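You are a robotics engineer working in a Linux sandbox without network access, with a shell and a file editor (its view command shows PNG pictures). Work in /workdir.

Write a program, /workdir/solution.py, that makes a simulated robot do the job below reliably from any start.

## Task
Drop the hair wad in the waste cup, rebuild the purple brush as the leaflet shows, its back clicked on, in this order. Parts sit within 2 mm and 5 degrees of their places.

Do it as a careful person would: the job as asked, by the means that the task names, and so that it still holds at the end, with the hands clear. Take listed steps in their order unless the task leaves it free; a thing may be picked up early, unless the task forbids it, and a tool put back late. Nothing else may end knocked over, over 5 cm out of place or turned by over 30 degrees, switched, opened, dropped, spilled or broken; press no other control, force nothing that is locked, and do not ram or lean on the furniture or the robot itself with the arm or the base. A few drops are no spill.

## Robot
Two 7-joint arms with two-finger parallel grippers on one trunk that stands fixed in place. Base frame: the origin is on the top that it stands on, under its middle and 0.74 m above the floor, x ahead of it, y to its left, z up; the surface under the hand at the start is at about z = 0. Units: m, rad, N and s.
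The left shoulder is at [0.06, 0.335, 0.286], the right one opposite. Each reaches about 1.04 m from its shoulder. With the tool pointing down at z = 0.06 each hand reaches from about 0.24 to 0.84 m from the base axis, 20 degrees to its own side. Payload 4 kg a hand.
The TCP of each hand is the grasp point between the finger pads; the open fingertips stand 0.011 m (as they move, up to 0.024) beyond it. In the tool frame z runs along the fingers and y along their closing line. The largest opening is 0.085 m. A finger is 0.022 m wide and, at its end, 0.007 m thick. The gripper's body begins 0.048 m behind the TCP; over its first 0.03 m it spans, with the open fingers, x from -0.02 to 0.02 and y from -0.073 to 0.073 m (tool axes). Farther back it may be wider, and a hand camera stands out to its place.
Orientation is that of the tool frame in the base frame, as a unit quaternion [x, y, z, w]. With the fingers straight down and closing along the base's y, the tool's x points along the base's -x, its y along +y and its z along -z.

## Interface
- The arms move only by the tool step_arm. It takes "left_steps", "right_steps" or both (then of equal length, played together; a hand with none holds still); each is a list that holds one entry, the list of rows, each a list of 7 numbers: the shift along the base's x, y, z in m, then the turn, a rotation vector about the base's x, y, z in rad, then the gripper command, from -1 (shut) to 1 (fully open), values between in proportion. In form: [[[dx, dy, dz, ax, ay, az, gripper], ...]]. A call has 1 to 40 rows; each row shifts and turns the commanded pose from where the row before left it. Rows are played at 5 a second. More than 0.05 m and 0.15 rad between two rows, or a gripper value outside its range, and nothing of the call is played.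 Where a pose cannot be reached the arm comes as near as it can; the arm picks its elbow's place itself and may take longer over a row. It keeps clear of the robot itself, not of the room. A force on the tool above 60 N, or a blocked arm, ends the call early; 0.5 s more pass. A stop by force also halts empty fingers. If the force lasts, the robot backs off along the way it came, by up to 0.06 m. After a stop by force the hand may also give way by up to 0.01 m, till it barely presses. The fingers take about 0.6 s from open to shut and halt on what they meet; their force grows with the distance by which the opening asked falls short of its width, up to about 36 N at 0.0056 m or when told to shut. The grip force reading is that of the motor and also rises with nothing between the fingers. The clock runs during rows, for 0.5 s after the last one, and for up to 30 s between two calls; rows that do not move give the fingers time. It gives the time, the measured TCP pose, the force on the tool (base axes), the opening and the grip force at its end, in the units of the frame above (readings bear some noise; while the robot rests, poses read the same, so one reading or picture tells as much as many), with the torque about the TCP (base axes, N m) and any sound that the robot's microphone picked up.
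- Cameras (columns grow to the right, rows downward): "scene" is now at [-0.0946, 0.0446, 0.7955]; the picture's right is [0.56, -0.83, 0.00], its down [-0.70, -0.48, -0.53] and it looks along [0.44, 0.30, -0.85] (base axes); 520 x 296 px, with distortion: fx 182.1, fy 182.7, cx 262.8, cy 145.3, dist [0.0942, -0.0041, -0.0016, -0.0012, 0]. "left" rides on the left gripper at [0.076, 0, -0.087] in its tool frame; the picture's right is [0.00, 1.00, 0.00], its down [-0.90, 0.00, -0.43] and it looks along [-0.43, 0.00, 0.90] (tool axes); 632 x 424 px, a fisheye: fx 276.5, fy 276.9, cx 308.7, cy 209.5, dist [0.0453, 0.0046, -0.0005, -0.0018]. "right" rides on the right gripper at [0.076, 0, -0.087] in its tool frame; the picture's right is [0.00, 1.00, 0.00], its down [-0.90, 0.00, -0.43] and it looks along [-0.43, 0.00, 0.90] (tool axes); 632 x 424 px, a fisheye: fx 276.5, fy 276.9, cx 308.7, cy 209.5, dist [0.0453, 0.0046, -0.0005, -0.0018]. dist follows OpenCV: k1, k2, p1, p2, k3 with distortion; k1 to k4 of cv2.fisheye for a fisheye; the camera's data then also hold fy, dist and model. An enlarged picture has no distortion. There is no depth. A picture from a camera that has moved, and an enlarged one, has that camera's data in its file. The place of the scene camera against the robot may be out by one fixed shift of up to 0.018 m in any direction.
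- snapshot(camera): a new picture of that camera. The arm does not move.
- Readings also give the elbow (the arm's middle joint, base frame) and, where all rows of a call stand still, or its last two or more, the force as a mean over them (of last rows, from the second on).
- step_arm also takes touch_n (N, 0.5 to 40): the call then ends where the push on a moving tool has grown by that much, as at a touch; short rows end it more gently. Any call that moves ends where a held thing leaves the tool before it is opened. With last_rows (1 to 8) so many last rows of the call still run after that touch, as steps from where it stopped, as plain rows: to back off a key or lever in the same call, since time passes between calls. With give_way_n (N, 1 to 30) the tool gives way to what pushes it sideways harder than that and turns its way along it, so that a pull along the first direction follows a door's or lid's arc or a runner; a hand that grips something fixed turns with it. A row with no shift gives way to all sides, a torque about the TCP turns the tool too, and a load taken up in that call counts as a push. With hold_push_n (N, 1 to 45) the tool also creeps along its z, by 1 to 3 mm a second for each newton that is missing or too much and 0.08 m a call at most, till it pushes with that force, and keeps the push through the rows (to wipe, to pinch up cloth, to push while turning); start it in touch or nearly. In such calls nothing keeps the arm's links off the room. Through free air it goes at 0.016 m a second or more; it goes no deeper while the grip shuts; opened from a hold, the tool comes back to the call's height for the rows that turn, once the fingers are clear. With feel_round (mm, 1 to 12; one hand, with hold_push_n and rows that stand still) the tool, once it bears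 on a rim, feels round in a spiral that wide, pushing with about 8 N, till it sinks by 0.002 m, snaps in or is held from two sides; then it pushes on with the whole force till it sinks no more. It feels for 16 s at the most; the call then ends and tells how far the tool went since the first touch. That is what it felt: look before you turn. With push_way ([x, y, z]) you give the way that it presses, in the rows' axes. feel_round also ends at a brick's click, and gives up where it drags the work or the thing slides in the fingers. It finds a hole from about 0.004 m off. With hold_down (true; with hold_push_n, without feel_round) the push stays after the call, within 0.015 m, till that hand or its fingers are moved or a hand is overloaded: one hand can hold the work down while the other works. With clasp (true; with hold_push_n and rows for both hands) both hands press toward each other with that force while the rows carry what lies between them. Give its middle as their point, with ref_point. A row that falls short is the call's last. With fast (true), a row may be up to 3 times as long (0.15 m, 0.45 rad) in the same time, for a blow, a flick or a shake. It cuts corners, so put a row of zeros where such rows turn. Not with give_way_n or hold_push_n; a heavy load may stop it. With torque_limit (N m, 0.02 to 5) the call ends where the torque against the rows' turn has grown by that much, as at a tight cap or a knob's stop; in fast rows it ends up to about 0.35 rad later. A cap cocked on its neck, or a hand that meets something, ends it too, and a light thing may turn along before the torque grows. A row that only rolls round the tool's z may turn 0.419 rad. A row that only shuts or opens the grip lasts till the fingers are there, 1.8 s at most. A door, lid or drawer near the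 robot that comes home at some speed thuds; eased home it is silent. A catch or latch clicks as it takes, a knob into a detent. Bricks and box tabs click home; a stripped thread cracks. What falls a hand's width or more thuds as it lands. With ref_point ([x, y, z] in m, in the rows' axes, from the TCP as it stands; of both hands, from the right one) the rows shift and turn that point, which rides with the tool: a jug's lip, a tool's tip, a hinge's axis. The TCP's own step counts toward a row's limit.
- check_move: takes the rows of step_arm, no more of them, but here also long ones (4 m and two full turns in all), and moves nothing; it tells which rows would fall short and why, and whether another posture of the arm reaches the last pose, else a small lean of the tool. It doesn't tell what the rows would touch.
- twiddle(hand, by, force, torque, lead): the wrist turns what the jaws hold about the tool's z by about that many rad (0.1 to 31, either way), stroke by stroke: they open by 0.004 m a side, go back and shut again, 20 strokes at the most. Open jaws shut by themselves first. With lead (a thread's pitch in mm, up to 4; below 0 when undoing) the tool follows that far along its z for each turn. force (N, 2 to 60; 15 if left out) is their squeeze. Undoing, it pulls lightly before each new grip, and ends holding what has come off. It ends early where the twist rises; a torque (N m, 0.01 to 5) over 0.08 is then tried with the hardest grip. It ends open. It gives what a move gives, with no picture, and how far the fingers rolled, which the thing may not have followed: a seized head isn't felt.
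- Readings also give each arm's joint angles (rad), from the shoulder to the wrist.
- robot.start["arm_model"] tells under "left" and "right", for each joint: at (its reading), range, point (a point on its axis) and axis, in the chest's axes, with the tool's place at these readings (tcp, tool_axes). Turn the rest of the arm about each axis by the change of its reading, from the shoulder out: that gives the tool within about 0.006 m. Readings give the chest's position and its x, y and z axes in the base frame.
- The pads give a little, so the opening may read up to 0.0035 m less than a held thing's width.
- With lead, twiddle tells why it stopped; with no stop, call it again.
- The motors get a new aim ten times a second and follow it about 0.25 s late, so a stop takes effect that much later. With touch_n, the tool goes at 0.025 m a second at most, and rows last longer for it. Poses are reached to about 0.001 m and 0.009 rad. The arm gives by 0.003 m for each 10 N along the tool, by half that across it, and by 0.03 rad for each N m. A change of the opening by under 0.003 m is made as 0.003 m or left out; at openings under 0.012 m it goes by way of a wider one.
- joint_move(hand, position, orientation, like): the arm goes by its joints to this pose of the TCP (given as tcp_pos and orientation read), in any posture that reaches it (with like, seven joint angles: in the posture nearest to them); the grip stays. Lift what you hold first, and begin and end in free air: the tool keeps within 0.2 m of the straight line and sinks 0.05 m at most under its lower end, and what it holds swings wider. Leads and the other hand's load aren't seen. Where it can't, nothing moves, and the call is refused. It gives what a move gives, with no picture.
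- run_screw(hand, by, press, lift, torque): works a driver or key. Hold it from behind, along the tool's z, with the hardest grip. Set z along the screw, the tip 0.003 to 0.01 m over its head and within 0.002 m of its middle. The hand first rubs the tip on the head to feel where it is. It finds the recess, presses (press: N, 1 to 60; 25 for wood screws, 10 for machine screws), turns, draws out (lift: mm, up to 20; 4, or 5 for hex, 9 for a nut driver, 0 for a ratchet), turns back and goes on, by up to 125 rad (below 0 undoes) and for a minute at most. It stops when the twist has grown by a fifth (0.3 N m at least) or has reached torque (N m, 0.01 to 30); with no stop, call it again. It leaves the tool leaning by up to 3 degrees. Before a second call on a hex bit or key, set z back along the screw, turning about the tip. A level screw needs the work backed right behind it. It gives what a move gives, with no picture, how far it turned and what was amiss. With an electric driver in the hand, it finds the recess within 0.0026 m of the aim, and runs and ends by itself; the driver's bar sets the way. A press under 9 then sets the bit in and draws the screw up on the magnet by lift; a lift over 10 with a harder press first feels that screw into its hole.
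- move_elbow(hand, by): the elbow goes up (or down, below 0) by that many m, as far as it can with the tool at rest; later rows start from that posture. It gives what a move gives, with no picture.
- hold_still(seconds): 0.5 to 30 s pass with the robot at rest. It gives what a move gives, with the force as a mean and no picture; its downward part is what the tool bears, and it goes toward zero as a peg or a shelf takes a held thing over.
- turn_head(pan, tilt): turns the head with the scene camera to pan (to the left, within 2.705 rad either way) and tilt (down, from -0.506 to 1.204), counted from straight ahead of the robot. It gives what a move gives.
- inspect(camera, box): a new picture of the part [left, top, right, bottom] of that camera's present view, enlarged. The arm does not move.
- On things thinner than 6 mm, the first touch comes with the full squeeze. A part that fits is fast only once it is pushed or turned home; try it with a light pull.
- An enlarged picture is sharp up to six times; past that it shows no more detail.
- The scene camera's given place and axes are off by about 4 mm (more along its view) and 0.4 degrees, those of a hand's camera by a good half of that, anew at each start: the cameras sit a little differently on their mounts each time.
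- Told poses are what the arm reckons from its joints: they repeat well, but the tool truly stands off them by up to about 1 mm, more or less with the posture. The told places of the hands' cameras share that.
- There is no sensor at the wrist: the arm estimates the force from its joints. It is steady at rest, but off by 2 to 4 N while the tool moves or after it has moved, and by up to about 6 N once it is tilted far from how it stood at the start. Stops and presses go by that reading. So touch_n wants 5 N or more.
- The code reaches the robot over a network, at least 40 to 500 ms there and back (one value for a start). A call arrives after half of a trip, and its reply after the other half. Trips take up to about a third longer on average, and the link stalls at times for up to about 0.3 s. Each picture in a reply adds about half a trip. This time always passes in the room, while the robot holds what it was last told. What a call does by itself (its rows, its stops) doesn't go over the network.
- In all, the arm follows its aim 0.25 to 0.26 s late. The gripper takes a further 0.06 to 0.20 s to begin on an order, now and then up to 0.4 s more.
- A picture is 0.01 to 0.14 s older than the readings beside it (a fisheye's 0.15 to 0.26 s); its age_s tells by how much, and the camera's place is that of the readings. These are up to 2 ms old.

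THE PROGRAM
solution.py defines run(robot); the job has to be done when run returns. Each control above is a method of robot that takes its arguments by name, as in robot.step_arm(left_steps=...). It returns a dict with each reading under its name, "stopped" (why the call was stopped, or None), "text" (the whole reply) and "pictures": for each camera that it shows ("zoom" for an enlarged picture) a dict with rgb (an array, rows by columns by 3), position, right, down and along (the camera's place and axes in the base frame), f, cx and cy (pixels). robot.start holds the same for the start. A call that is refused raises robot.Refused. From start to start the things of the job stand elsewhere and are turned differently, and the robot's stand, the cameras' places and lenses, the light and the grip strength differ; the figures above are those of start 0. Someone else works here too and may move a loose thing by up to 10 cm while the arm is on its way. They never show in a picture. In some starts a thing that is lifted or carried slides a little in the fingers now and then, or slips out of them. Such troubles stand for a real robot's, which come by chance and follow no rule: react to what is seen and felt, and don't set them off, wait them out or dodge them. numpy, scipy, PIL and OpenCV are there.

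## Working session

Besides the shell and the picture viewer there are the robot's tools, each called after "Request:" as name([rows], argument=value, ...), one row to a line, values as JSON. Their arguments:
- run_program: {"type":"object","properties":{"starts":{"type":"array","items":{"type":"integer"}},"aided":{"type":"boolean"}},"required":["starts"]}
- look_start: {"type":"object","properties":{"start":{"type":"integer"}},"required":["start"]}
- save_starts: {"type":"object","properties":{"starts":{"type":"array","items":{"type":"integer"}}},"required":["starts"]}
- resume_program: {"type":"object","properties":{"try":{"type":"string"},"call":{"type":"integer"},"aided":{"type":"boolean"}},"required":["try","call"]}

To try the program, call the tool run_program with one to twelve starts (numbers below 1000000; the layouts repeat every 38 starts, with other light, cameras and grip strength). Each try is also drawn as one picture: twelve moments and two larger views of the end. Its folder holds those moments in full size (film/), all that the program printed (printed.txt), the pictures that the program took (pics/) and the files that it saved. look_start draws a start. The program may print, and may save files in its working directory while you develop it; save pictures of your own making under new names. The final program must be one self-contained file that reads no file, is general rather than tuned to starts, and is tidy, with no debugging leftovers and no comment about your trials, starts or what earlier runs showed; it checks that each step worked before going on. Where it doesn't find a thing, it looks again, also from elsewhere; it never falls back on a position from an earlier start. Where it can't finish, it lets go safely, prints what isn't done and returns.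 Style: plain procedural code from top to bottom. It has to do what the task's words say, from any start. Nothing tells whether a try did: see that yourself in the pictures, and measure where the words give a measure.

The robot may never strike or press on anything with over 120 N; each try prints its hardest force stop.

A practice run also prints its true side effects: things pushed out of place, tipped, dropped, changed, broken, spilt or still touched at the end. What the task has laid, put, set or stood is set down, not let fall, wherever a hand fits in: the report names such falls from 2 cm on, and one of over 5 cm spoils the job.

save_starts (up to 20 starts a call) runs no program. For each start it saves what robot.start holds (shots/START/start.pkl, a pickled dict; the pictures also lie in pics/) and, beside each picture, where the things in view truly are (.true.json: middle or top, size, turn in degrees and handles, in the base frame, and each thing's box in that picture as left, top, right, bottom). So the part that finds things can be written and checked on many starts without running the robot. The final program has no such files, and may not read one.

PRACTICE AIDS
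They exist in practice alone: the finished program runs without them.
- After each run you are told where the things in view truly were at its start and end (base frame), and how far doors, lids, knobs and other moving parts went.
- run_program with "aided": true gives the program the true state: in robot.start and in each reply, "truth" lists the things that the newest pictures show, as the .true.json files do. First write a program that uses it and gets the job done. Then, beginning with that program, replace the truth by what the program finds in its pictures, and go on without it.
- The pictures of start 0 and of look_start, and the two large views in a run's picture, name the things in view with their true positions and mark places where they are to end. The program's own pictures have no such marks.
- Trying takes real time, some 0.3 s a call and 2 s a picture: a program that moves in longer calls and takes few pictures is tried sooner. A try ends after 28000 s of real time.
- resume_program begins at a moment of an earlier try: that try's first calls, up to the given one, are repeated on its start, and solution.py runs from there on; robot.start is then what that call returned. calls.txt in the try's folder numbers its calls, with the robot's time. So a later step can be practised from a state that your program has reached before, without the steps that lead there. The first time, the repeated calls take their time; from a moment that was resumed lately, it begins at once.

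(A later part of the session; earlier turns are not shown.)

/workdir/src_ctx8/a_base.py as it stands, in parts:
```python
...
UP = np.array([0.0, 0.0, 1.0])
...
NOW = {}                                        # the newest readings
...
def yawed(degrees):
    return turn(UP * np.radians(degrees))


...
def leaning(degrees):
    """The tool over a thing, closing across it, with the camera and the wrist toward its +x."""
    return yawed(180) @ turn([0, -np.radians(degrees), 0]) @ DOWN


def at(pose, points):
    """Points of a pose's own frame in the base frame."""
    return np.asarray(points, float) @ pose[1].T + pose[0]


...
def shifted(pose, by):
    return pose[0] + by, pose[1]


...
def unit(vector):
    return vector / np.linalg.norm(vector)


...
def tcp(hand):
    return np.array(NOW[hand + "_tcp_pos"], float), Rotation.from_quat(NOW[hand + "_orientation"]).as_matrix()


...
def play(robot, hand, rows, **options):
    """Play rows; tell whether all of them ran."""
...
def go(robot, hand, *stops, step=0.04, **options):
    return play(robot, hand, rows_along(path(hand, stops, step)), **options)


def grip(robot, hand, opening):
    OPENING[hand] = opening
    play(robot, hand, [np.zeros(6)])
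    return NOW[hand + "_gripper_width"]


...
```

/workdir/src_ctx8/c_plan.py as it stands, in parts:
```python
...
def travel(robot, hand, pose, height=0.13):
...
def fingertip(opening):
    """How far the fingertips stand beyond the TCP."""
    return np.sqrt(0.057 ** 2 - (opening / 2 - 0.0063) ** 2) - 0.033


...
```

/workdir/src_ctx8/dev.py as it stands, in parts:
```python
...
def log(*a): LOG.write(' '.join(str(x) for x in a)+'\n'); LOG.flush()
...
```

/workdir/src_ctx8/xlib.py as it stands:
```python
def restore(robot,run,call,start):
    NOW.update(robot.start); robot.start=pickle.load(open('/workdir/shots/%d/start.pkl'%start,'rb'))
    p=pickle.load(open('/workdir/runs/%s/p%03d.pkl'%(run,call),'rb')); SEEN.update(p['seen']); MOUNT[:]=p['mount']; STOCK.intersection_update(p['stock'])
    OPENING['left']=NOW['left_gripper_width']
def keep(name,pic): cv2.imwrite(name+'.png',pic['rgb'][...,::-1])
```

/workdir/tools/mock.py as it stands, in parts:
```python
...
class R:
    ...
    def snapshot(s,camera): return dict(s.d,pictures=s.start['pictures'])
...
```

```bash
cd /workdir; cut -c1-230 runs/037_start9/log.txt | grep -v "search\|check " | head -130
```

```text
{('cushion', 1): 0.525539274520064, ('back', 1): 0.5498677972401004}
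#23 t49 fit frame [244.8 470.4 40.0] y89.9 t0.0 share 0.95 [-0.2 -0.9 -1.4 -0.3 -0.1 -2.1] T[([245, 405, 43], -90.0, 0)]
#23 t49 get_ready None
#29 t60 fit cushion [199.6 241.4 20.5] y9.3 t0.2 share 1.00 guess [199.0 241.0 23.0] y9.0 t0.0 T[([200, 241, 20], -171.0, 0)]
#29 t60 lying [199.6 241.4 20.1] y9.3 t0.2
#29 t60 best_grasp cushion of 2: None
#32 t67 free_spot [ 0.424 -0.03   0.   ]
#38 t76 fit cushion [199.6 241.4 20.5] y9.3 t0.2 share 1.00 guess [200.6 241.4 23.0] y9.0 t0.0 T[([200, 241, 20], -171.0, 0)]
#38 t76 lying [199.6 241.4 20.1] y9.3 t0.2
#40 t82 best_grasp cushion of 1456: ('right', -1.9, '[199.6 241.4 39.2] y9.3 t180.0', 0.04)
#44 t95 close_on right [199.4 240.9 39.0] y9.3 t179.6 w0.0449 cost -1.9 q[ 1.1  1.  -0.4]
#46 t0 INJECT cushion 0.53 [330.5 20.4 100.3] y74.9 t179.8
#46 SETBACK in lay_out injected drop 
#46 SETBACK in fit_cushion injected drop 
#47 t102 put_back None
   moved #51 red brush cushion [0.2, 0.241, 0.02] [0.31, 0.023, 0.008] -120.0 0
#60 t117 fit cushion [309.4 22.9 7.7] y60.1 t0.6 share 1.00 guess [309.5 22.7 11.0] y60.0 t0.0 T[([310, 23, 8], -120.0, 0)]
#60 t117 lying [309.4 22.9 8.4] y60.1 t0.6
#61 t117 best_grasp cushion of 2: ('left', 0.2, '[307.2 19.4 32.0] y-119.7 t168.3', 0.04)
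#74 t139 fit frame [244.9 470.3 39.9] y90.0 t0.0 share 0.94 [-0.1 -1.  -1.5 -0.6  0.1 -4.6] T[([245, 405, 43], -90.0, 0)]
#78 t152 close_on left [307.2 19.8 33.3] y-119.8 t168.2 w0.0444 cost 0.2 q[ 0.6  0.8 -0.6]
   moved #82 red brush cushion [0.31, 0.023, 0.008] [0.157, 0.471, 0.08] 90.0 0
#82 t162 fit cushion [157.3 471.0 80.6] y89.8 t0.3 share 0.99 guess [156.6 469.6 80.2] y89.8 t0.2 T[([157, 471, 80], 90.0, 0)]
#86 t169 sink True
   moved #92 red brush cushion [0.157, 0.471, 0.08] [0.245, 0.47, 0.04] 90.0 0
#92 t174 fit cushion [244.6 469.6 40.5] y90.1 t0.8 share 0.89 guess [244.9 470.3 39.9] y90.0 t0.0 T[([245, 470, 40], 90.0, 0)]
#92 t174 fit cushion [244.6 469.7 40.0] y90.1 t0.0 share 0.87 guess [244.9 470.3 39.9] y90.0 t0.0 T[([245, 470, 40], 90.0, 0)]
#92 t174 cushion_sits True
#92 t174 fit_cushion None
#96 t180 spine_at [351.9 505.3 27.4] y0.0 t0.0 T([352, 505, 27], 0.0, 0)
#100 t186 close_on left [356.3 504.8 61.1] y0.5 t168.2 w0.0036 cost 0.0 q[-0.6  0.6 -0.2]
#102 t0 INJECT row 0.59 [253.9 480.4 105.7] y71.0 t170.2
#102 SETBACK in fit_row injected drop 
#103 t192 put_back None
#107 t196 fit cushion [244.9 469.8 40.0] y90.1 t0.0 share 0.87 guess [244.6 469.7 40.0] y90.1 t0.0 T[([245, 470, 40], 90.0, 0)]
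#107 t196 follow_board None
#111 t200 slot_cover 0 0 0 0 0 0 0 0 0 0 [([294, 474, 16], 90.0, 75)]
#115 t207 free_spot [ 0.425 -0.03   0.   ]
#128 t226 loose_row [296. 474.  16.] x[-0. -1.  0.] z[-0.94  0.    0.33] near [0.25 0.48] T[([294, 474, 16], 90.0, 75)]
#129 t226 best_grasp row of 312: ('left', 2.6, '[294.8 473.8 25.8] y180.0 t179.7', 0.073)
#133 t241 close_on left [294.4 474.7 27.0] y-179.8 t179.7 w0.0757 cost 2.6 q[-0.4  0.5  0.2]
#134 SETBACK in fit_row the row did not come up 
#139 t248 set_down left [294.8 473.8 25.8] y180.0 t179.7
#139 t248 put_back None
   moved #143 hair wad [0.373, 0.615, 0.051] [0.371, 0.614, 0.051] 0.0 0
   moved #143 red brush cushion [0.245, 0.47, 0.04] [0.243, 0.469, 0.04] 90.0 0
#143 t253 fit cushion [243.1 468.9 40.0] y90.3 t0.0 share 0.88 guess [244.6 469.7 40.0] y90.1 t0.0 T[([243, 469, 40], 90.0, 0)]
#143 t253 follow_board None
#147 t258 slot_cover 0 0 0 0 0 0 0 0 0 0 [([297, 474, 21], 91.0, 117)]
#151 t265 free_spot [ 0.426 -0.03   0.   ]
#165 t285 loose_row [298. 474.  22.] x[ 0.01 -1.   -0.  ] z[-0.88 -0.01 -0.47] near [0.3  0.47] T[([297, 474, 21], 91.0, 117)]
#166 t285 best_grasp row of 412: ('left', 2.9, '[292.5 473.7 20.2] y0.7 t179.8', 0.08)
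#170 t302 close_on left [293.4 473.9 24.1] y0.8 t179.7 w0.0819 cost 2.9 q[-0.5  0.6  0.1]
#176 t314 set_down left [425.9 -25.2 12.3] y-90.0 t180.0
#189 t330 loose_row [426. -30.   2.] x[ 1.   -0.01  0.  ] z[0.01 1.   0.04] near [ 0.43 -0.03] T[([427, -31, 1], -1.0, 88)]
  #194 stop stopped in row 1 (right hand): the held thing left the tool; [0.472, 0.1249, 0.2551] 0.0852 0.0145
#199 t358 close_on right [426.4 -21.0 12.6] y-90.6 t179.7 w0.0819 cost 0.0 q[0.7 0.8 0. ]
#205 t371 close_on left [431.9 -5.5 124.0] y-8.5 t133.8 w0.0036 cost 0.0 q[ 0.1  0.7 -0.3]
#208 t378 hand_over ok
#211 t383 fit_ends d[-0.6  0.3 -2.7] r[ 1.4  0.7 -0. ] s[0.97 0.5  0.88] c[225.1 468.3  70.2] t1.6 T([225, 469, 70], 91.0, 2)
#213 t387 sink True
#219 t392 slot_cover 100 0 0 0 0 0 0 0 0 0 []
#219 t392 fit_row None
holder 2
#223 t398 spine_at [350.6 421.3 27.4] y0.3 t0.0 T([351, 421, 27], 0.0, 0)
#227 t404 close_on left [355.6 421.1 62.1] y-0.1 t168.1 w0.0036 cost 0.0 q[-0.1  0.6  0.2]
#229 t0 INJECT row 0.57 [257.2 461.9 106.2] y71.2 t170.5
#229 SETBACK in fit_row injected drop 
#230 t409 put_back None
#234 t413 fit cushion [243.1 468.9 40.0] y90.3 t0.0 share 0.87 guess [243.1 468.9 40.0] y90.3 t0.0 T[([243, 469, 40], 90.0, 0)]
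#234 t413 follow_board None
#238 t417 slot_cover 100 0 0 0 0 0 0 0 0 0 [([293, 442, 16], 90.0, 75)]
#241 t422 free_spot [ 0.426 -0.03   0.   ]
#255 t443 loose_row [294. 441.  16.] x[ 0.01  1.   -0.02] z[-0.95  0.02  0.32] near [0.26 0.46] T[([293, 442, 16], 90.0, 75)]
#256 t443 best_grasp row of 312: ('left', 2.9, '[292.7 441.6 25.8] y-0.9 t179.0', 0.073)
#260 t463 close_on left [292.3 440.9 27.1] y-0.6 t178.9 w0.0792 cost 2.9 q[-0.5  0.5 -0. ]
#261 SETBACK in fit_row the row did not come up 
#266 t472 set_down left [292.7 441.6 25.8] y-0.9 t179.0
#266 t472 put_back None
   moved #270 hair wad [0.371, 0.614, 0.051] [0.374, 0.615, 0.053] 0.0 3
   moved #270 red brush cushion [0.243, 0.469, 0.04] [0.245, 0.471, 0.05] 90.0 3
   moved #270 purple brush back [0.179, 0.102, 0.017] [0.187, 0.09, 0.007] 109.0 177
   moved #270 purple brush handle [0.244, 0.405, 0.043] [0.244, 0.406, 0.053] -90.0 3
   moved #270 brush board [0.299, 0.424, 0.023] [0.298, 0.426, 0.03] -90.0 3
#270 t477 fit cushion [247.3 464.4 40.0] y89.7 t0.0 share 0.49 guess [243.1 468.9 40.0] y90.3 t0.0 T[([245, 471, 50], 90.0, 3)]
#270 t477 follow_board None
#274 t481 slot_cover 0 95 0 0 0 0 0 0 0 0 [([225, 471, 43], 90.0, 3), ([351, 463, 32], 0.0, 4), ([294, 444, 27], 90.0, 111)]
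#277 t486 free_spot [ 0.426 -0.03   0.   ]
#290 t504 loose_row [295. 445.  29.] x[ 0.01  1.   -0.02] z[-0.94  0.01 -0.35] near [0.29 0.44] T[([225, 471, 43], 90.0, 3), ([351, 463, 32], 0.0, 4), ([294, 444, 27], 90.0, 111)]
#291 t504 best_grasp row of 312: ('left', 0.5, '[305.2 444.5 38.9] y179.2 t179.1', 0.073)
#295 t518 close_on left [305.6 444.9 39.1] y179.0 t179.0 w0.0757 cost 0.5 q[-0.3  0.5  0.2]
#301 t531 set_down left [426.1 -40.3 18.0] y90.0 t180.0
#315 t553 loose_row [426. -29.   2.] x[1.   0.02 0.  ] z[-0.02  1.    0.03] near [ 0.43 -0.04] T[([225, 471, 43], 90.0, 3), ([351, 463, 32], 0.0, 4), ([426, -29, 1], 1.0, 88)]
#325 t579 close_on right [426.6 -19.0 12.6] y-89.2 t180.0 w0.0819 cost 0.0 q[0.8 0.8 0.2]
#330 t588 close_on left [430.7 -4.6 123.8] y-8.6 t133.7 w0.0041 cost 0.0 q[ 0.2  0.7 -0.1]
#333 t595 hand_over ok
#336 t600 fit_ends d[ 7.  -0.1  1.3] r[-0.5  6.8  0. ] s[0.5  0.14 0.83] c[225.1 475.3  74.7] t7.0 T([226, 468, 72], 91.0, 5)
#363 t632 sink False
   moved #366 red brush cushion [0.244, 0.471, 0.05] [0.241, 0.471, 0.055] 90.0 5
   moved #366 purple brush back [0.186, 0.09, 0.007] [0.184, 0.09, 0.007] 109.0 177
   moved #366 purple brush handle [0.244, 0.407, 0.053] [0.242, 0.406, 0.053] -91.0 3
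   moved #366 brush board [0.298, 0.426, 0.03] [0.296, 0.425, 0.03] -91.0 3
#366 t634 fit_ends d[-12.6  -0.8 -10.8] r[-3.2 23.7  0.1] s[0.5  0.74 0.  ] c[226.4 456.6  61.3] t23.6 T([226, 465, 75], 90.0, 21)
#389 t666 sink False
#389 SETBACK in fit_row a pin row does not go into its slot 
  #391 stop stopped in row 15 (left hand): the held thing left the tool; [0.2892, 0.2086, 0.1087] 0.0 0.25
#396 t688 set_down left [425.7 -10.6 67.6] y-90.0 t151.4
#396 t688 put_back None
   moved #400 hair wad [0.373, 0.615, 0.053] [0.414, 0.502, 0.054] 11.0 1
   moved #400 red brush cushion [0.241, 0.471, 0.055] [0.303, 0.246, 0.052] 55.0 33
   moved #400 purple brush back [0.184, 0.09, 0.007] [0.338, -0.051, 0.008] 121.0 179
   moved #400 hairbrush [0.3, 0.615, 0.029] [0.343, 0.487, 0.032] 11.0 1
#400 t697 fit cushion [243.1 468.9 40.0] y90.3 t0.0 share 0.00 guess [243.1 468.9 40.0] y90.3 t0.0 T[([303, 246, 52], 55.0, 33)]
#400 t697 follow_board None
#404 t701 slot_cover 21 0 0 0 0 0 0 0 0 0 [([287, 258, 49], 54.0, 35), ([424, 348, 34], 11.0, 2), ([239, 191, 1], 54.0, 88), ([439, 265, 36], 11.0, 2), ([447, 224, 37], 11.0, 3), ([455, 183, 38], 11.0, 3), ([463, 142, 38], 11.0, 4
   moved #407 purple brush handle [0.242, 0.406, 0.053] [0.33, 0.271, 0.051] -79.0 1
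#407 t706 free_spot [ 0.506 -0.15   0.   ]
#420 t725 loose_row [486.  24.  41.] x[-0.99 -0.15 -0.01] z[ 0.03 -0.24  0.97] near [ 0.43 -0.01] T[([287, 258, 49], 54.0, 35), ([424, 348, 34], 11.0, 2), ([239, 191, 1], 54.0, 88), ([439, 265, 36], 11.0, 2), ([447, 224, 37], 11.0
#421 t725 best_grasp row of 1052: ('left', 0.0, '[486.5 21.7 55.8] y-81.2 t179.3', 0.073)
#425 t745 close_on left [486.5 21.7 55.3] y-81.2 t179.6 w0.0816 cost 0.0 q[ 0.3  0.9 -0.6]
#431 t759 set_down left [505.8 -140.6 24.8] y90.0 t151.4
#444 t780 loose_row [ 506. -141.    2.] x[1.   0.03 0.  ] z[-0.03  1.    0.04] near [ 0.51 -0.14] T[([287, 259, 48], 54.0, 35), ([424, 348, 34], 11.0, 3), ([239, 191, 1], 54.0, 88), ([440, 266, 36], 11.0, 2), ([448, 224, 37], 11.0
  #450 stop stopped in row 1 (right hand): the held thing left the tool; [0.5537, 0.0144, 0.2549] 0.0852 0.0144
#455 t808 close_on right [506.1 -131.7 12.7] y-88.5 t179.8 w0.0819 cost 0.0 q[ 0.4  0.8 -0. ]
#460 t817 close_on left [510.3 -116.3 124.1] y-8.3 t134.0 w0.0036 cost 0.0 q[ 0.3  0.9 -0.3]
  #464 elbow right [-1.162, -0.017, -1.012, 2.068, -0.01, 1.089, 0.155]
#464 t825 hand_over ok
   moved #467 red brush cushion [0.303, 0.246, 0.051] [0.236, 0.275, 0.038] 57.0 129
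#467 t831 fit_ends d[2.8 0.5 4.4] r[ 2.   2.2 -0. ] s[0.49 0.31 0.25] c[224.4 471.5  77.4] t3.3 T([224, 468, 70], -90.0, 2)
#469 t835 sink True
```

View /workdir/runs/037_start9/film.png

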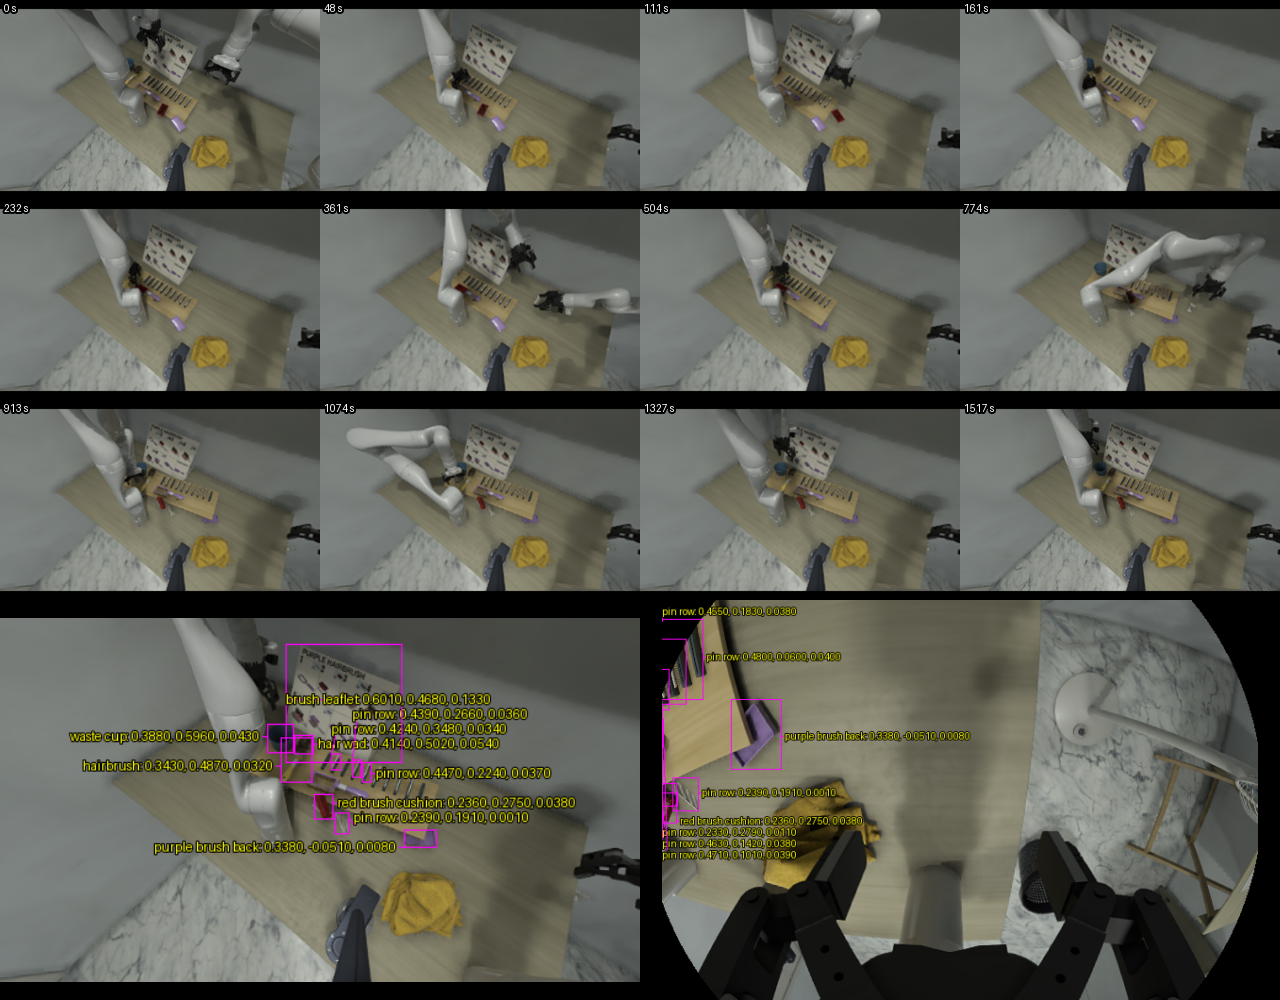

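```bash
cd /workdir; cut -c1-220 runs/037_start14/log.txt | grep -v "search\|check \|follow_board\|put_back\|free_spot\|fit cushion" | sed -n '1,75p'; cat tools/t18.py
```

```text
{('cushion', 1): 0.7951341436477509, ('back', 1): 0.327090371700855}
#22 t45 fit frame [244.8 469.8 39.9] y90.1 t0.0 share 0.94 [ 1.  -0.3 -2.2 -0.1 -3.6 -0.5] T[([245, 405, 43], -90.0, 0)]
#22 t45 get_ready None
#28 t56 lying [171.3 245.4 18.8] y6.0 t15.4
#28 t56 best_grasp cushion of 2: None
#37 t72 lying [171.2 245.0 18.7] y6.0 t15.1
#39 t78 best_grasp cushion of 1232: ('right', -2.0, '[181.4 246.4 40.8] y5.8 t179.2', 0.04)
#43 t91 close_on right [181.5 246.7 42.4] y6.3 t179.2 w0.0444 cost -2.0 q[ 1.1  1.  -0.5]
#45 t0 INJECT cushion 0.8 [425.3 -14.0 78.7] y90.7 t164.8
#45 SETBACK in lay_out injected drop 
#45 SETBACK in fit_cushion injected drop 
   moved #50 red brush cushion [0.172, 0.245, 0.018] [0.396, -0.016, 0.008] 88.0 0
#59 t113 lying [395.9 -15.1 8.2] y88.3 t0.3
#60 t113 best_grasp cushion of 2: ('left', 0.1, '[395.8 -19.3 31.8] y-91.7 t168.3', 0.04)
#73 t135 fit frame [244.9 470.0 39.9] y90.0 t0.0 share 0.98 [ 1.2 -0.4 -2.3 -0.5 -5.8  0.6] T[([245, 405, 43], -90.0, 0)]
#77 t148 close_on left [395.6 -19.7 32.6] y-91.9 t168.3 w0.0444 cost 0.1 q[ 0.6  0.9 -0.4]
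   moved #81 red brush cushion [0.396, -0.016, 0.008] [0.158, 0.471, 0.079] -90.0 1
#88 t165 sink True
   moved #94 red brush cushion [0.158, 0.471, 0.079] [0.245, 0.469, 0.04] -90.0 0
#94 t170 cushion_sits True
#94 t170 fit_cushion None
#98 t176 spine_at [351.9 505.5 27.4] y-0.0 t0.0 T([352, 505, 27], 0.0, 0)
#102 t181 close_on left [357.1 505.3 61.4] y-0.4 t168.0 w0.0036 cost 0.0 q[-0.4  0.6  0.1]
#104 t0 INJECT row 0.43 [283.1 488.0 105.8] y51.6 t171.7
#104 SETBACK in fit_row injected drop 
#113 t194 slot_cover 0 0 0 0 0 0 0 0 0 0 [([319, 482, 26], 21.0, 88)]
#129 t216 loose_row [319. 482.  27.] x[ 0.93  0.36 -0.  ] z[ 0.36 -0.93  0.09] near [0.28 0.49] T[([319, 482, 26], 21.0, 88)]
#129 t216 best_grasp row of 312: None
#130 t216 best_grasp row of 1300: ('left', 0.0, '[316.8 488.0 43.1] y-69.1 t179.8', 0.0)
#136 t249 drag [0.008 0.049 0.   ]
#136 SETBACK in fit_row no room to grip the row where it lay 
#144 t260 slot_cover 0 0 0 0 0 0 0 0 0 0 [([320, 482, 26], 21.0, 88)]
#160 t283 loose_row [319. 481.  27.] x[-0.93 -0.36  0.01] z[ 0.36 -0.93  0.06] near [0.33 0.53] T[([320, 482, 26], 21.0, 88)]
#160 t283 best_grasp row of 312: None
#161 t283 best_grasp row of 1300: ('left', 0.0, '[317.0 487.8 43.0] y111.2 t179.5', 0.0)
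#167 t310 drag [0.008 0.049 0.   ]
#167 SETBACK in fit_row no room to grip the row where it lay 
#175 t318 slot_cover 0 0 0 0 0 0 0 0 0 0 [([320, 483, 26], 21.0, 88)]
#192 t343 loose_row [319. 482.  27.] x[-0.93 -0.37  0.  ] z[ 0.37 -0.93  0.06] near [0.33 0.53] T[([320, 483, 26], 21.0, 88)]
#192 t343 best_grasp row of 312: None
#193 t343 best_grasp row of 1300: ('left', 0.0, '[316.8 488.4 43.1] y21.7 t180.0', 0.0)
#199 t374 drag [0.007 0.049 0.   ]
#199 SETBACK in fit_row no room to grip the row where it lay 
#207 t383 slot_cover 0 0 0 0 0 0 0 0 0 0 [([320, 483, 26], 22.0, 88)]
#223 t406 loose_row [319. 482.  27.] x[-0.93 -0.37 -0.  ] z[ 0.37 -0.93  0.05] near [0.33 0.53] T[([320, 483, 26], 22.0, 88)]
#223 t406 best_grasp row of 312: None
#224 t406 best_grasp row of 1300: ('left', 0.8, '[333.3 487.7 43.2] y111.9 t179.9', 0.0)
#230 t432 drag [0.007 0.05  0.   ]
#230 SETBACK in fit_row no room to grip the row where it lay 
#238 t441 slot_cover 0 0 0 0 0 0 0 0 0 0 [([320, 483, 26], 22.0, 88)]
#255 t466 loose_row [320. 483.  27.] x[ 0.93  0.37 -0.  ] z[ 0.37 -0.93  0.05] near [0.33 0.53] T[([320, 483, 26], 22.0, 88)]
#255 t466 best_grasp row of 312: None
#256 t466 best_grasp row of 1300: ('left', 0.8, '[333.7 488.3 42.9] y-68.2 t179.8', 0.0)
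#262 t497 drag [0.007 0.049 0.   ]
#262 SETBACK in fit_row no room to grip the row where it lay 
#270 t508 slot_cover 0 0 0 0 0 0 0 0 0 0 [([320, 484, 26], 22.0, 88)]
#286 t532 loose_row [320. 483.  26.] x[-0.93 -0.37  0.  ] z[ 0.37 -0.93  0.05] near [0.33 0.53] T[([320, 484, 26], 22.0, 88)]
#286 t532 best_grasp row of 312: None
#287 t532 best_grasp row of 1040: ('left', 0.8, '[301.0 484.2 42.7] y-157.9 t172.0', 0.0)
#293 t559 drag [0.056 0.071 0.   ]
#293 SETBACK in fit_row no room to grip the row where it lay 
#301 t570 slot_cover 0 0 0 0 0 0 0 0 0 0 [([321, 484, 26], 21.0, 88)]
#318 t594 loose_row [320. 483.  27.] x[-0.94 -0.34 -0.  ] z[ 0.34 -0.94  0.04] near [0.38 0.55] T[([321, 484, 26], 21.0, 88)]
#318 t594 best_grasp row of 312: None
#319 t594 best_grasp row of 1040: ('left', 0.3, '[315.5 489.7 43.3] y-159.7 t172.2', 0.0)
#325 t624 drag [0.058 0.069 0.   ]
#325 SETBACK in fit_row no room to grip the row where it lay 
#333 t634 slot_cover 0 0 0 0 0 0 0 0 0 0 [([321, 484, 26], 20.0, 88)]
#349 t658 loose_row [320. 483.  27.] x[-0.94 -0.35  0.  ] z[ 0.35 -0.94  0.05] near [0.38 0.55] T[([321, 484, 26], 20.0, 88)]
#349 t658 best_grasp row of 312: None
#350 t658 best_grasp row of 1040: ('left', 0.6, '[331.5 495.6 43.1] y20.2 t177.3', 0.0)
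#356 t686 drag [0.008 0.049 0.   ]
#356 SETBACK in fit_row no room to grip the row where it lay 
#364 t695 slot_cover 0 0 0 0 0 0 0 0 0 0 [([321, 484, 26], 20.0, 88)]
#381 t720 loose_row [321. 483.  27.] x[0.94 0.33 0.  ] z[ 0.33 -0.94  0.04] near [0.33 0.53] T[([321, 484, 26], 20.0, 88)]
import sys,time; sys.path.insert(0,'/workdir/tools')
from ld import *
ims=[]
for a in sys.argv[1:]:
    d,n=a.split(':'); fs=[f for f in sorted(glob.glob(f'runs/{d}/p*.pkl'),key=lambda f:int(os.path.basename(f)[1:-4])) if int(os.path.basename(f)[1:-4])<=int(n)][-3:]
    ims+=[bright(pk(f)['rgb']) for f in fs]
tile(ims,3,w=420)
```

```bash
cd /workdir; sed -n '128,140p' runs/037_start14/calls.txt | cut -c1-400; ls runs/037_start14 | head -30; python3 tools/t18.py 037_start14:129; ls -t view | head -2
```

```text
128 215.9 s step_arm
129 215.9 s inspect
130 226.6 s check_move
131 232.4 s step_arm
132 238.6 s step_arm
133 241.9 s step_arm
134 247.0 s step_arm
135 247.8 s step_arm
136 249.2 s step_arm
137 250.7 s step_arm
138 255.5 s step_arm
139 256.3 s step_arm
140 256.3 s inspect
calls.txt
film
film.png
log.txt
p007.pkl
p010.pkl
p013.pkl
p016.pkl
p019.pkl
p022.pkl
p026.pkl
p028.pkl
p031.pkl
p035.pkl
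p037.pkl
p050.pkl
p053.pkl
p057.pkl
p059.pkl
p064.pkl
p067.pkl
p070.pkl
p073.pkl
p081.pkl
p094.pkl
p098.pkl
p109.pkl
p113.pkl
p116.pkl
p121.pkl
a.png
t16.pkl
```

View /workdir/view/a.png

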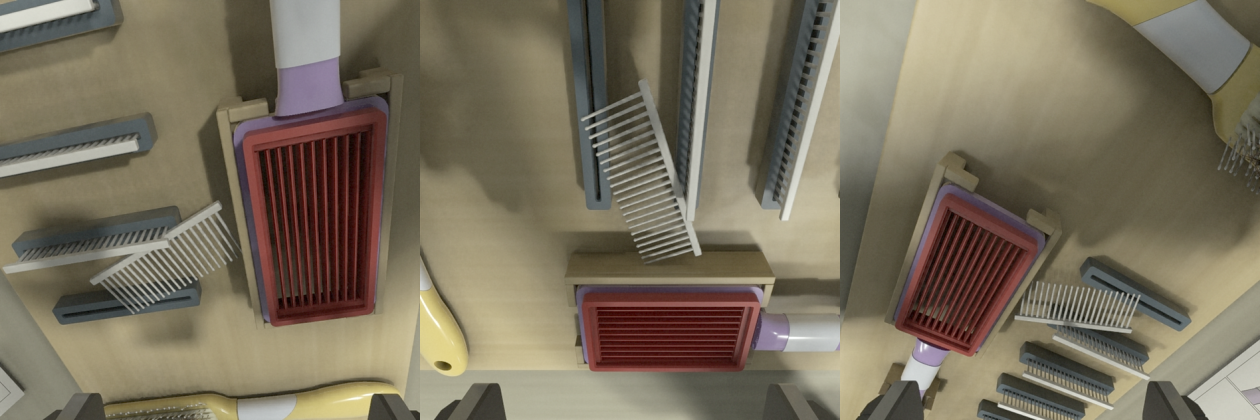

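```bash
cd /workdir; cat src/xlib.py src/x10.py tools/ed.py; cat tools/t16.py; sed -n '/^def match/,/^def scattered/p' src/b_see.py
```

```text
def restore(robot,run,call,start):
    NOW.update(robot.start); robot.start=pickle.load(open('/workdir/shots/%d/start.pkl'%start,'rb'))
    p=pickle.load(open('/workdir/runs/%s/p%03d.pkl'%(run,call),'rb')); SEEN.update(p['seen']); MOUNT[:]=p['mount']; STOCK.intersection_update(p['stock'])
    OPENING['left']=NOW['left_gripper_width']
def keep(name,pic): cv2.imwrite(name+'.png',pic['rgb'][...,::-1])
def run(robot):
    restore(robot,'029_start5',138,5)
    travel(robot,'left',(np.array([0.43,0.2,0.2]),leaning(0)))
    def truth():
        robot.snapshot(camera='right'); t=odd_rows(); log('   truth',t); return np.array(t[0][0])/1000,yawed((t[0][1]+90)%180-90)
    travel(robot,'right',(np.array([0.42,-0.03,0.1]),yawed(-90)@leaning(0)))
    for k,(dx,dz,op,slide) in enumerate([(0.003,0,0.0775,0.012),(-0.003,0.001,0.0775,0.012),(0.002,-0.001,0.0775,0.012),(0,0,0.075,0),(0.002,0,0.0745,0),(-0.002,0,0.074,0),(0,0,0.073,0),(0,0,0.072,0)]):
        grip(robot,'right',0.085)
        row=truth()
        R=row[1]@yawed(-90)@leaning(0); p=at(row,[dx,-0.004,0])*[1,1,0]+UP*(fingertip(0.085)+0.0015+dz)
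        travel(robot,'right',(p+0.03*UP,R),0.0)
        go(robot,'right',(p,R),step=0.005,touch_n=7)
        w=grip(robot,'right',op); g=NOW['right_grasp_force']; f2=NOW['right_force']; z2=tcp('right')[0][2]; w2=None
        if slide:
            grip(robot,'right',0.085); p=p+row[1][:,1]*slide-0.001*UP; go(robot,'right',(p,R),step=0.005); w2=grip(robot,'right',0.0)
        go(robot,'right',shifted(tcp('right'),0.03*UP),step=0.01)
        log(k,dx,op,'w',w,g,w2,f2,z2,'after',NOW['right_gripper_width']); truth()
        go(robot,'right',(np.r_[p[:2],z2+0.001],R),step=0.005,touch_n=6)
        grip(robot,'right',0.085); go(robot,'right',shifted(tcp('right'),0.07*UP))
    for point,way,force in [([0,0,0],[0.03,0,0],4),([0,0.013,0],[-0.03,0,0],4),([0,0,0],[0,0.03,0],4),([0,0.013,0],[0,-0.03,0],8)]:
        row=truth(); grip(robot,'right',0.0)
        R=row[1]@yawed(-90)@leaning(0); p=at(row,point)*[1,1,0]+UP*(fingertip(0)-0.004)
        travel(robot,'right',(p+0.03*UP,R),0.0)
        go(robot,'right',(p,R),step=0.003,touch_n=6); z=tcp('right')[0]
        play(robot,'right',[np.zeros(6)]*3+[np.r_[np.array(way)/10,0,0,0]]*10,hold_push_n=force)
        log('drag',point,way,z,tcp('right')[0],NOW['right_force'])
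        go(robot,'right',shifted(tcp('right'),0.07*UP))
    truth()
def sub(f,a,b):
    s=open('/workdir/src/'+f).read(); assert s.count(a)==1,(f,a,s.count(a)); open('/workdir/src/'+f,'w').write(s.replace(a,b))
def cut(f,a,b,new):
    s=open('/workdir/src/'+f).read(); assert s.count(a)==1,(f,a,s.count(a)); i=s.index(a); j=s.index(b,i+1) if b else len(s); open('/workdir/src/'+f,'w').write(s[:i]+new+s[j:])
import sys,time; sys.path.insert(0,'/workdir/tools')
from ld import *
from collections import Counter
from multiprocessing import Pool
G=code('a_base.py','b_see.py','b2_comb.py','c_plan.py','d_wad.py','e_parts.py','f_rows.py'); globals().update(G)
G['has_way']=lambda *a:True; G['route']=lambda *a:[]
for n in 'grip travel go follow_board'.split(): G[n]=lambda *a,**k:True
G['let_go']=lambda *a:'drag'; CH=[0]
def _p(r,h,rows,**k): CH[0]=rows[-1]*20
G['play']=_p
def one(a):
    k,t,(p,R),fr=a
    F=(np.r_[fr,0.04],yawed(90)); SEEN.clear(); SEEN['frame']=F; SEEN['cushion']=F; SEEN['brush']=(at(F,[0.145,-0.055,-0.011]),np.eye(3))
    MISSED.clear(); STOCK.clear(); STOCK.update(range(k+1,10))
    row=(np.r_[fr,0]+F[1]@(p-R[:,2]*0.0155),F[1]@R); t0=time.time()
    g=best_grasp(None,'row',row_grasps(row))
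    if g: return ('pins' if g.widths[0]==0.073 else 'spine' if g.widths[0]==0.08 else 'faces'),g.cost,time.time()-t0,row
    try:
        drag_row(None,row); T=MISSED[-1]; c=CH[0]; end=attached((T[0]+c[:3],turn(c[3:])@T[1]),relative(T,row)); MISSED.clear()
        return 'drag' if best_grasp(None,'row',row_grasps(end)) else 'none',(np.round(c[[0,1,5]],2),round(rate_drag(row,T,c,obstacles('row')),1)),time.time()-t0,row
    except Setback: return 'none',0,time.time()-t0,row
D=pickle.load(open('/workdir/view/drops.pkl','rb'))[::2]
A=[(k,t,p,[(0.245,0.47),(0.295,0.42)][i%2]) for i,(k,t,p) in enumerate(D)]
R=Pool(os.cpu_count()).map(one,A)
print(Counter(r[0] for r in R),'time',np.mean([r[2] for r in R]),max(r[2] for r in R))
print(' '.join('%s%.1f'%r[1] for r in R if r[0]=='drag'))
print('NONE',' '.join('%s%.1f'%r[1] for r in R if r[0]=='none'))
pickle.dump((A,R),open('/workdir/view/t16.pkl','wb'))
def match(picture, name, centre, span, yaws, step):
    """The best level pose for a thing's pattern within a span round a centre, and its score."""
    size = int({"brush": 0.125, "frame": 0.18}.get(name, 0.07) / step)
    count = int(span / step) + size
    x, y = np.mgrid[-count:count + 1, -count:count + 1] * step
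    pixels = project(picture, centre + np.stack([x, y, 0 * x], -1)).astype(np.float32)
    seen = in_view(picture, pixels)
    near = slice(count - size, count + size + 1)
    views = {tint: seen * cv2.remap(tint_map(picture, tint), pixels, None, cv2.INTER_LINEAR)
             for tint, _, _ in pattern(name, 0.0, 0.0)}
    best = -1.0, None
    for yaw in yaws:
        cos, sin = np.cos(np.radians(yaw)), np.sin(np.radians(yaw))
        parts = pattern(name, (cos * x + sin * y)[near, near], (cos * y - sin * x)[near, near])
        scores = 1.0
        for tint, inner, outer in parts:
            kernel = inner / inner.sum() - (outer & ~inner) / (outer & ~inner).sum()
            contrast = cv2.matchTemplate(views[tint], kernel.astype(np.float32), cv2.TM_CCORR)
            scores = scores * np.maximum(contrast, 0) ** (1 / len(parts))
        i, j = np.unravel_index(np.argmax(scores), scores.shape)
        if scores[i, j] > best[0]:
            best = scores[i, j], (centre + [x[i + size, 0], y[0, j + size], 0], yawed(yaw))
    return best


def search(picture, name, near, span):
    """The level pose of a thing that lies within a span of a point, or None where it is not seen."""
    height, least = LOOKS[name]
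    turns = {"cup": 1, "brush": 360, "frame": 360}.get(name, 180)
    _, (place, R) = match(picture, name, np.r_[near[:2], floor(near) + height], span, range(0, turns, 5), 0.003)
    if np.abs(place - near)[:2].max() > span - 0.004:
        return None
    ray = place - camera_pose(picture)[0]
    yaws = [0] if name == "cup" else yaw_of(R) + np.arange(-5, 5.1)
    found = []
    for rise in 0.0, 0.017, 0.034:
        centre = place + ray / ray[2] * (floor(place) + height + rise - place[2])
        score, pose = match(picture, name, centre, 0.008, yaws, 0.001)
        found.append((score - 3 * rise, pose))
        if not overlaps(name, pose):
            break
    score, pose = max(found, key=lambda option: option[0])
    return pose if score > least else None


# ---------------------------------------------------------------- things that lie askew

def scattered(near, ranges):
```

```bash
cd /workdir; cat > src/x11.py <<'EOF'
def run(robot):
    restore(robot,'037_start14',129,14)
    row=(np.array([0.319,0.482,0.027]),None)
    x=unit(np.array([0.93,0.36,0.0])); z=unit(np.array([0.36,-0.93,0.07])); y=unit(np.cross(z,x)); row=(row[0],np.c_[x,y,np.cross(x,y)])
    def st(tag): log(tag,np.round(tcp('left')[0]*1000,1),NOW['left_force'],NOW['stopped'],NOW['left_gripper_width'])
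    def shot(n):
        r=robot.snapshot(camera='left'); keep('s%d'%n,r['pictures']['left']); log('   ',[(t['centre'],t['yaw'],t['tilt']) for t in r['truth'] if t['name']=='pin row' and t['tilt']>3])
    grip(robot,'left',0.0)
    for n,(pt,way) in enumerate([([0,0,-0.007],[0.008,0.03,0]),([0.02,0,-0.004],[0.02,0.02,0])]):
        R=yawed(21)@leaning(0); p=at(row,pt)+UP*(fingertip(0)-0.007)
        travel(robot,'left',(p+0.04*UP,R),0.0 if n else 0.13); st('above')
        go(robot,'left',(p,R),step=0.003,touch_n=6); st('touch'); shot(10*n)
        play(robot,'left',[np.zeros(6)]*3,hold_push_n=3); st('push'); shot(10*n+1)
        play(robot,'left',[np.r_[np.array(way)/10,0,0,0]]*10,hold_push_n=3); st('drag'); shot(10*n+2)
        go(robot,'left',shifted(tcp('left'),0.04*UP)); shot(10*n+3)
EOF
tools/build.sh g_main.py xlib.py x11.py dev.py
```

```text
(no output)
```

Request:
resume_program(try="037_start14", call=129, aided=true)

```text
start 14: the program ran to its end; ended at 239 s after 19 calls; force stops 0; side effects: none; picture: runs/038_start14/film.png
truly, at the start (base frame, m): hair wad middle [0.373, 0.615, 0.051], turned 0.0 degrees; waste cup top [0.33, 0.723, 0.016], turned -90.0 degrees; red brush cushion middle [0.172, 0.245, 0.018], turned 6.0 degrees; pin row middle [0.352, 0.505, 0.027], turned 0.0 degrees; pin row middle [0.352, 0.463, 0.027], turned 0.0 degrees; pin row middle [0.352, 0.421, 0.027], turned 0.0 degrees; pin row middle [0.352, 0.379, 0.027], turned 0.0 degrees; pin row middle [0.352, 0.337, 0.027], turned 0.0 degrees; pin row middle [0.352, 0.295, 0.027], turned 0.0 degrees; pin row middle [0.352, 0.253, 0.027], turned 0.0 degrees; pin row middle [0.352, 0.211, 0.027], turned 0.0 degrees; pin row middle [0.352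, 0.169, 0.027], turned 0.0 degrees; pin row middle [0.352, 0.127, 0.027], turned 0.0 degrees; purple brush back middle [0.191, 0.114, 0.019], turned -172.0 degrees; brush leaflet middle [0.579, 0.38, 0.133], turned -87.0 degrees; purple brush handle middle [0.245, 0.405, 0.043], turned -90.0 degrees
truly, at the end (base frame, m): hair wad middle [0.373, 0.615, 0.051], turned 0.0 degrees; waste cup top [0.33, 0.723, 0.016], turned -90.0 degrees; red brush cushion middle [0.245, 0.469, 0.04], turned -90.0 degrees; pin row middle [0.32, 0.483, 0.026], turned 20.0 degrees; pin row middle [0.352, 0.463, 0.027], turned 0.0 degrees; pin row middle [0.352, 0.421, 0.027], turned 0.0 degrees; pin row middle [0.352, 0.379, 0.027], turned 0.0 degrees; pin row middle [0.352, 0.337, 0.027], turned 0.0 degrees; pin row middle [0.352, 0.295, 0.027], turned 0.0 degrees; pin row middle [0.352, 0.253, 0.027], turned 0.0 degrees; pin row middle [0.352, 0.211, 0.027], turned 0.0 degrees; pin row middle [0.352, 0.169, 0.027], turned 0.0 degrees; pin row middle [0.352, 0.127, 0.027], turned 0.0 degrees; purple brush back middle [0.191, 0.114, 0.019], turned -172.0 degrees; hairbrush middle [0.3, 0.615, 0.029], turned 0.0 degrees; brush board middle [0.3, 0.425, 0.023], turned -90.0 degrees
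```

```bash
cd /workdir; cut -c1-200 runs/038_start14/log.txt; python3 - <<'EOF'
import cv2,numpy as np
ims=[cv2.imread('/workdir/runs/038_start14/s%d.png'%n)[150:424,170:450] for n in (0,1,2,10,11,12)]
ims=[cv2.resize(i,None,fx=1.5,fy=1.5,interpolation=cv2.INTER_CUBIC) for i in ims]
cv2.imwrite('/workdir/view/a.png',np.clip(np.vstack([np.hstack(ims[:3]),np.hstack(ims[3:])])*1.4,0,255).astype('uint8'))
EOF
```

```text
above [317.2 488.2  83.9] [-0.8, 0.2, -0.2] None 0.0
touch [316.5 488.   50.7] [-0.9, 1.0, 0.8] stopped in row 14 (left hand): the force on the tool changed by as much as was asked; the commanded pose now lies on the row's line, as far along as the tool
    [([0.319, 0.482, 0.026], 21.0, 87)]
push [316.4 488.4  50.6] [-1.6, 0.8, 3.5] None 0.0
    [([0.319, 0.482, 0.026], 21.0, 87)]
drag [324.4 518.6  48.7] [-1.0, -1.2, 2.6] None 0.0
    [([0.319, 0.482, 0.026], 20.0, 88)]
    [([0.319, 0.482, 0.026], 20.0, 88)]
above [336.5 492.8  83.4] [-2.1, 2.3, 0.1] None 0.0
touch [336.4 492.8  50.8] [-3.1, 2.7, 1.1] stopped in row 14 (left hand): the force on the tool changed by as much as was asked; the commanded pose now lies on the row's line, as far along as the tool
    [([0.319, 0.482, 0.026], 20.0, 88)]
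push [336.5 492.8  50.7] [-3.2, 2.4, 2.6] None 0.0
    [([0.319, 0.482, 0.026], 20.0, 88)]
drag [356.8 513.2  50.4] [0.1, 0.6, -0.5] None 0.0
    [([0.32, 0.483, 0.026], 20.0, 88)]
    [([0.32, 0.483, 0.026], 20.0, 88)]
wall {'step_arm': 50, 'snapshot': 18} cpu 1
```

View /workdir/view/a.png

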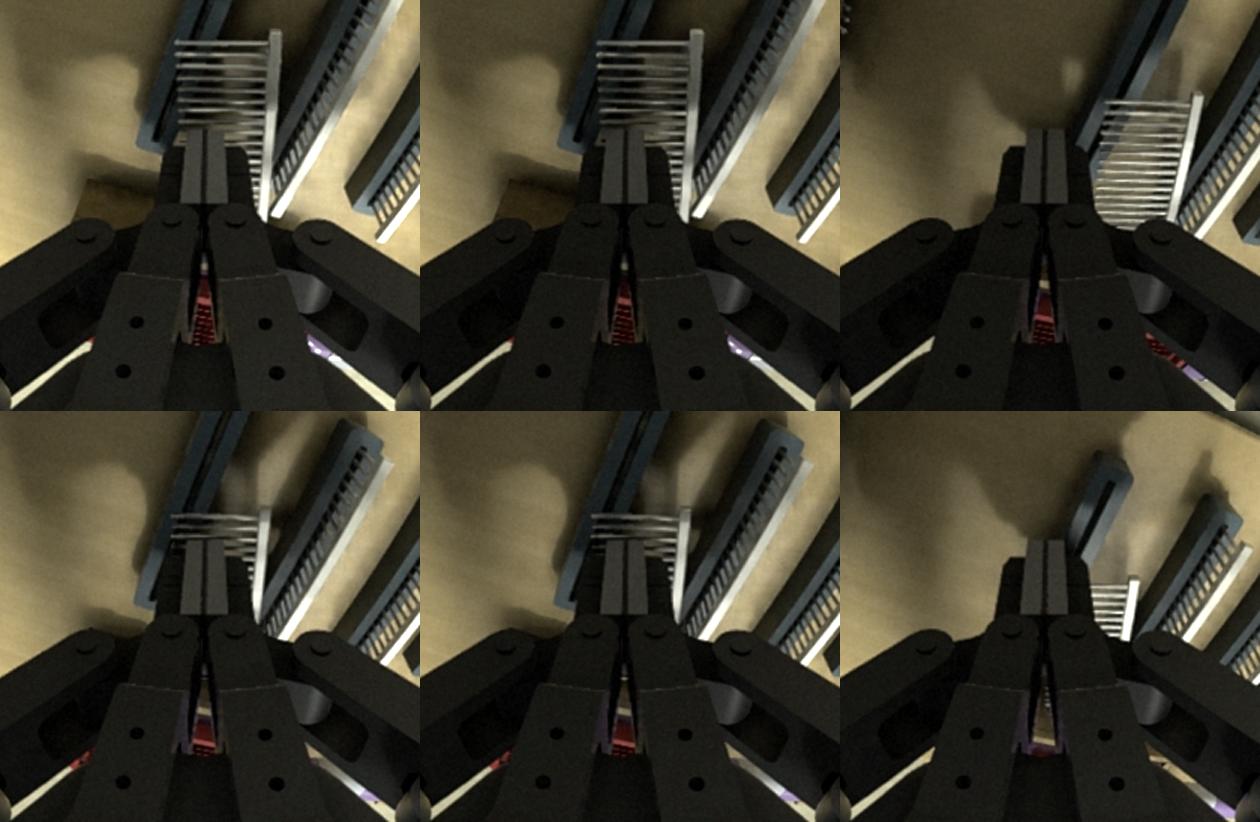

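```bash
cd /workdir; grep -h -B3 -A8 " drag " runs/037_start3/log.txt | grep "drag\|loose_row" | cut -c1-200; grep -h " drag " runs/03[2-6]*/log.txt | head; cat > src/x11.py <<'EOF'
def run(robot):
    restore(robot,'037_start14',129,14)
    def st(tag): log(tag,np.round(tcp('left')[0]*1000,1),NOW['left_force'],bool(NOW['stopped']))
    def shot(n):
        r=robot.snapshot(camera='left'); keep('s%d'%n,r['pictures']['left']); t=[(t['centre'],t['yaw'],t['tilt']) for t in r['truth'] if t['name']=='pin row' and t['tilt']>3]; log('   ',t); return t
    grip(robot,'left',0.0)
    c,yaw=np.array([0.319,0.482,0.027]),21
    for n,(pt,way,lean,force) in enumerate([([0.015,0,0],[0.012,0.005,0],0,8),([0.015,-0.014,0.001],[0.012,0.005,0],0,4),([0.015,0.0,0],[0.012,0.005,0],-30,3),([0.015,0.0,0],[0.012,0.005,0],30,3)]):
        R=yawed(yaw)@leaning(lean); p=c+yawed(yaw)@pt-0.007*UP
        p=p-R@[0.011*np.sign(-R[2,0])*(lean!=0),0,fingertip(0)]
        travel(robot,'left',(p+0.04*UP,R),0.0 if n else 0.13)
        go(robot,'left',(p,R),step=0.003,touch_n=6); st('touch %d'%n)
        play(robot,'left',[np.zeros(6)]*3+[np.r_[np.array(way)/5,0,0,0]]*5,hold_push_n=force); st('drag'); keep('t%d'%n,robot.snapshot(camera='left')['pictures']['left'])
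        go(robot,'left',shifted(tcp('left'),0.04*UP)); t=shot(n)
        if t: c=np.array(t[0][0])+0.001*UP; yaw=t[0][1]
EOF
tools/build.sh g_main.py xlib.py x11.py dev.py
```

```text
#155 t286 loose_row [278. 504.  42.] x[-0.11 -0.99  0.07] z[-0.99  0.12  0.1 ] near [0.28 0.52] T[([285, 518, 47], 83.0, 78)]
#163 t323 drag [-0.072  0.053  0.   ]
#188 t365 loose_row [221. 525.   8.] x[-0.02  1.   -0.01] z[0.85 0.02 0.53] near [0.21 0.56] T[([221, 525, 8], 91.0, 60)]
#57 t114 drag [-0.001 -0.018  0.   ]
#73 t149 drag [-0.007 -0.017  0.   ]
#57 t107 drag [ 0.    -0.018  0.   ]
#72 t140 drag [0.03  0.004 0.   ]
#90 t175 drag [0.09  0.008 0.   ]
#108 t212 drag [0.018 0.    0.   ]
#124 t248 drag [ 0.016 -0.008  0.   ]
#138 t282 drag [0.075 0.05  0.   ]
#469 t497 drag [ 0.003 -0.03   0.   ]
#161 t298 drag [0.036 0.035 0.   ]
```

Request:
resume_program(try="037_start14", call=129, aided=true)

```text
start 14: the program ran to its end; ended at 257 s after 26 calls; force stops 0; side effects: none; picture: runs/039_start14/film.png
truly, at the start (base frame, m): hair wad middle [0.373, 0.615, 0.051], turned 0.0 degrees; waste cup top [0.33, 0.723, 0.016], turned -90.0 degrees; red brush cushion middle [0.172, 0.245, 0.018], turned 6.0 degrees; pin row middle [0.352, 0.505, 0.027], turned 0.0 degrees; pin row middle [0.352, 0.463, 0.027], turned 0.0 degrees; pin row middle [0.352, 0.421, 0.027], turned 0.0 degrees; pin row middle [0.352, 0.379, 0.027], turned 0.0 degrees; pin row middle [0.352, 0.337, 0.027], turned 0.0 degrees; pin row middle [0.352, 0.295, 0.027], turned 0.0 degrees; pin row middle [0.352, 0.253, 0.027], turned 0.0 degrees; pin row middle [0.352, 0.211, 0.027], turned 0.0 degrees; pin row middle [0.352, 0.169, 0.027], turned 0.0 degrees; pin row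 middle [0.352, 0.127, 0.027], turned 0.0 degrees; purple brush back middle [0.191, 0.114, 0.019], turned -172.0 degrees; brush leaflet middle [0.579, 0.38, 0.133], turned -87.0 degrees; purple brush handle middle [0.245, 0.405, 0.043], turned -90.0 degrees
truly, at the end (base frame, m): hair wad middle [0.373, 0.615, 0.051], turned 0.0 degrees; red brush cushion middle [0.245, 0.469, 0.04], turned -90.0 degrees; pin row middle [0.32, 0.482, 0.026], turned 21.0 degrees; pin row middle [0.352, 0.463, 0.027], turned 0.0 degrees; pin row middle [0.352, 0.421, 0.027], turned 0.0 degrees; pin row middle [0.352, 0.379, 0.027], turned 0.0 degrees; pin row middle [0.352, 0.337, 0.027], turned 0.0 degrees; pin row middle [0.352, 0.295, 0.027], turned 0.0 degrees; pin row middle [0.352, 0.253, 0.027], turned 0.0 degrees; pin row middle [0.352, 0.211, 0.027], turned 0.0 degrees; pin row middle [0.352, 0.169, 0.027], turned 0.0 degrees; pin row middle [0.352, 0.127, 0.027], turned 0.0 degrees; purple brush back middle [0.191, 0.114, 0.019], turned -172.0 degrees; brush board middle [0.3, 0.425, 0.023], turned -90.0 degrees; hairbrush middle [0.3, 0.615, 0.029], turned 0.0 degrees; purple brush handle middle [0.245, 0.405, 0.043], turned -90.0 degrees
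```

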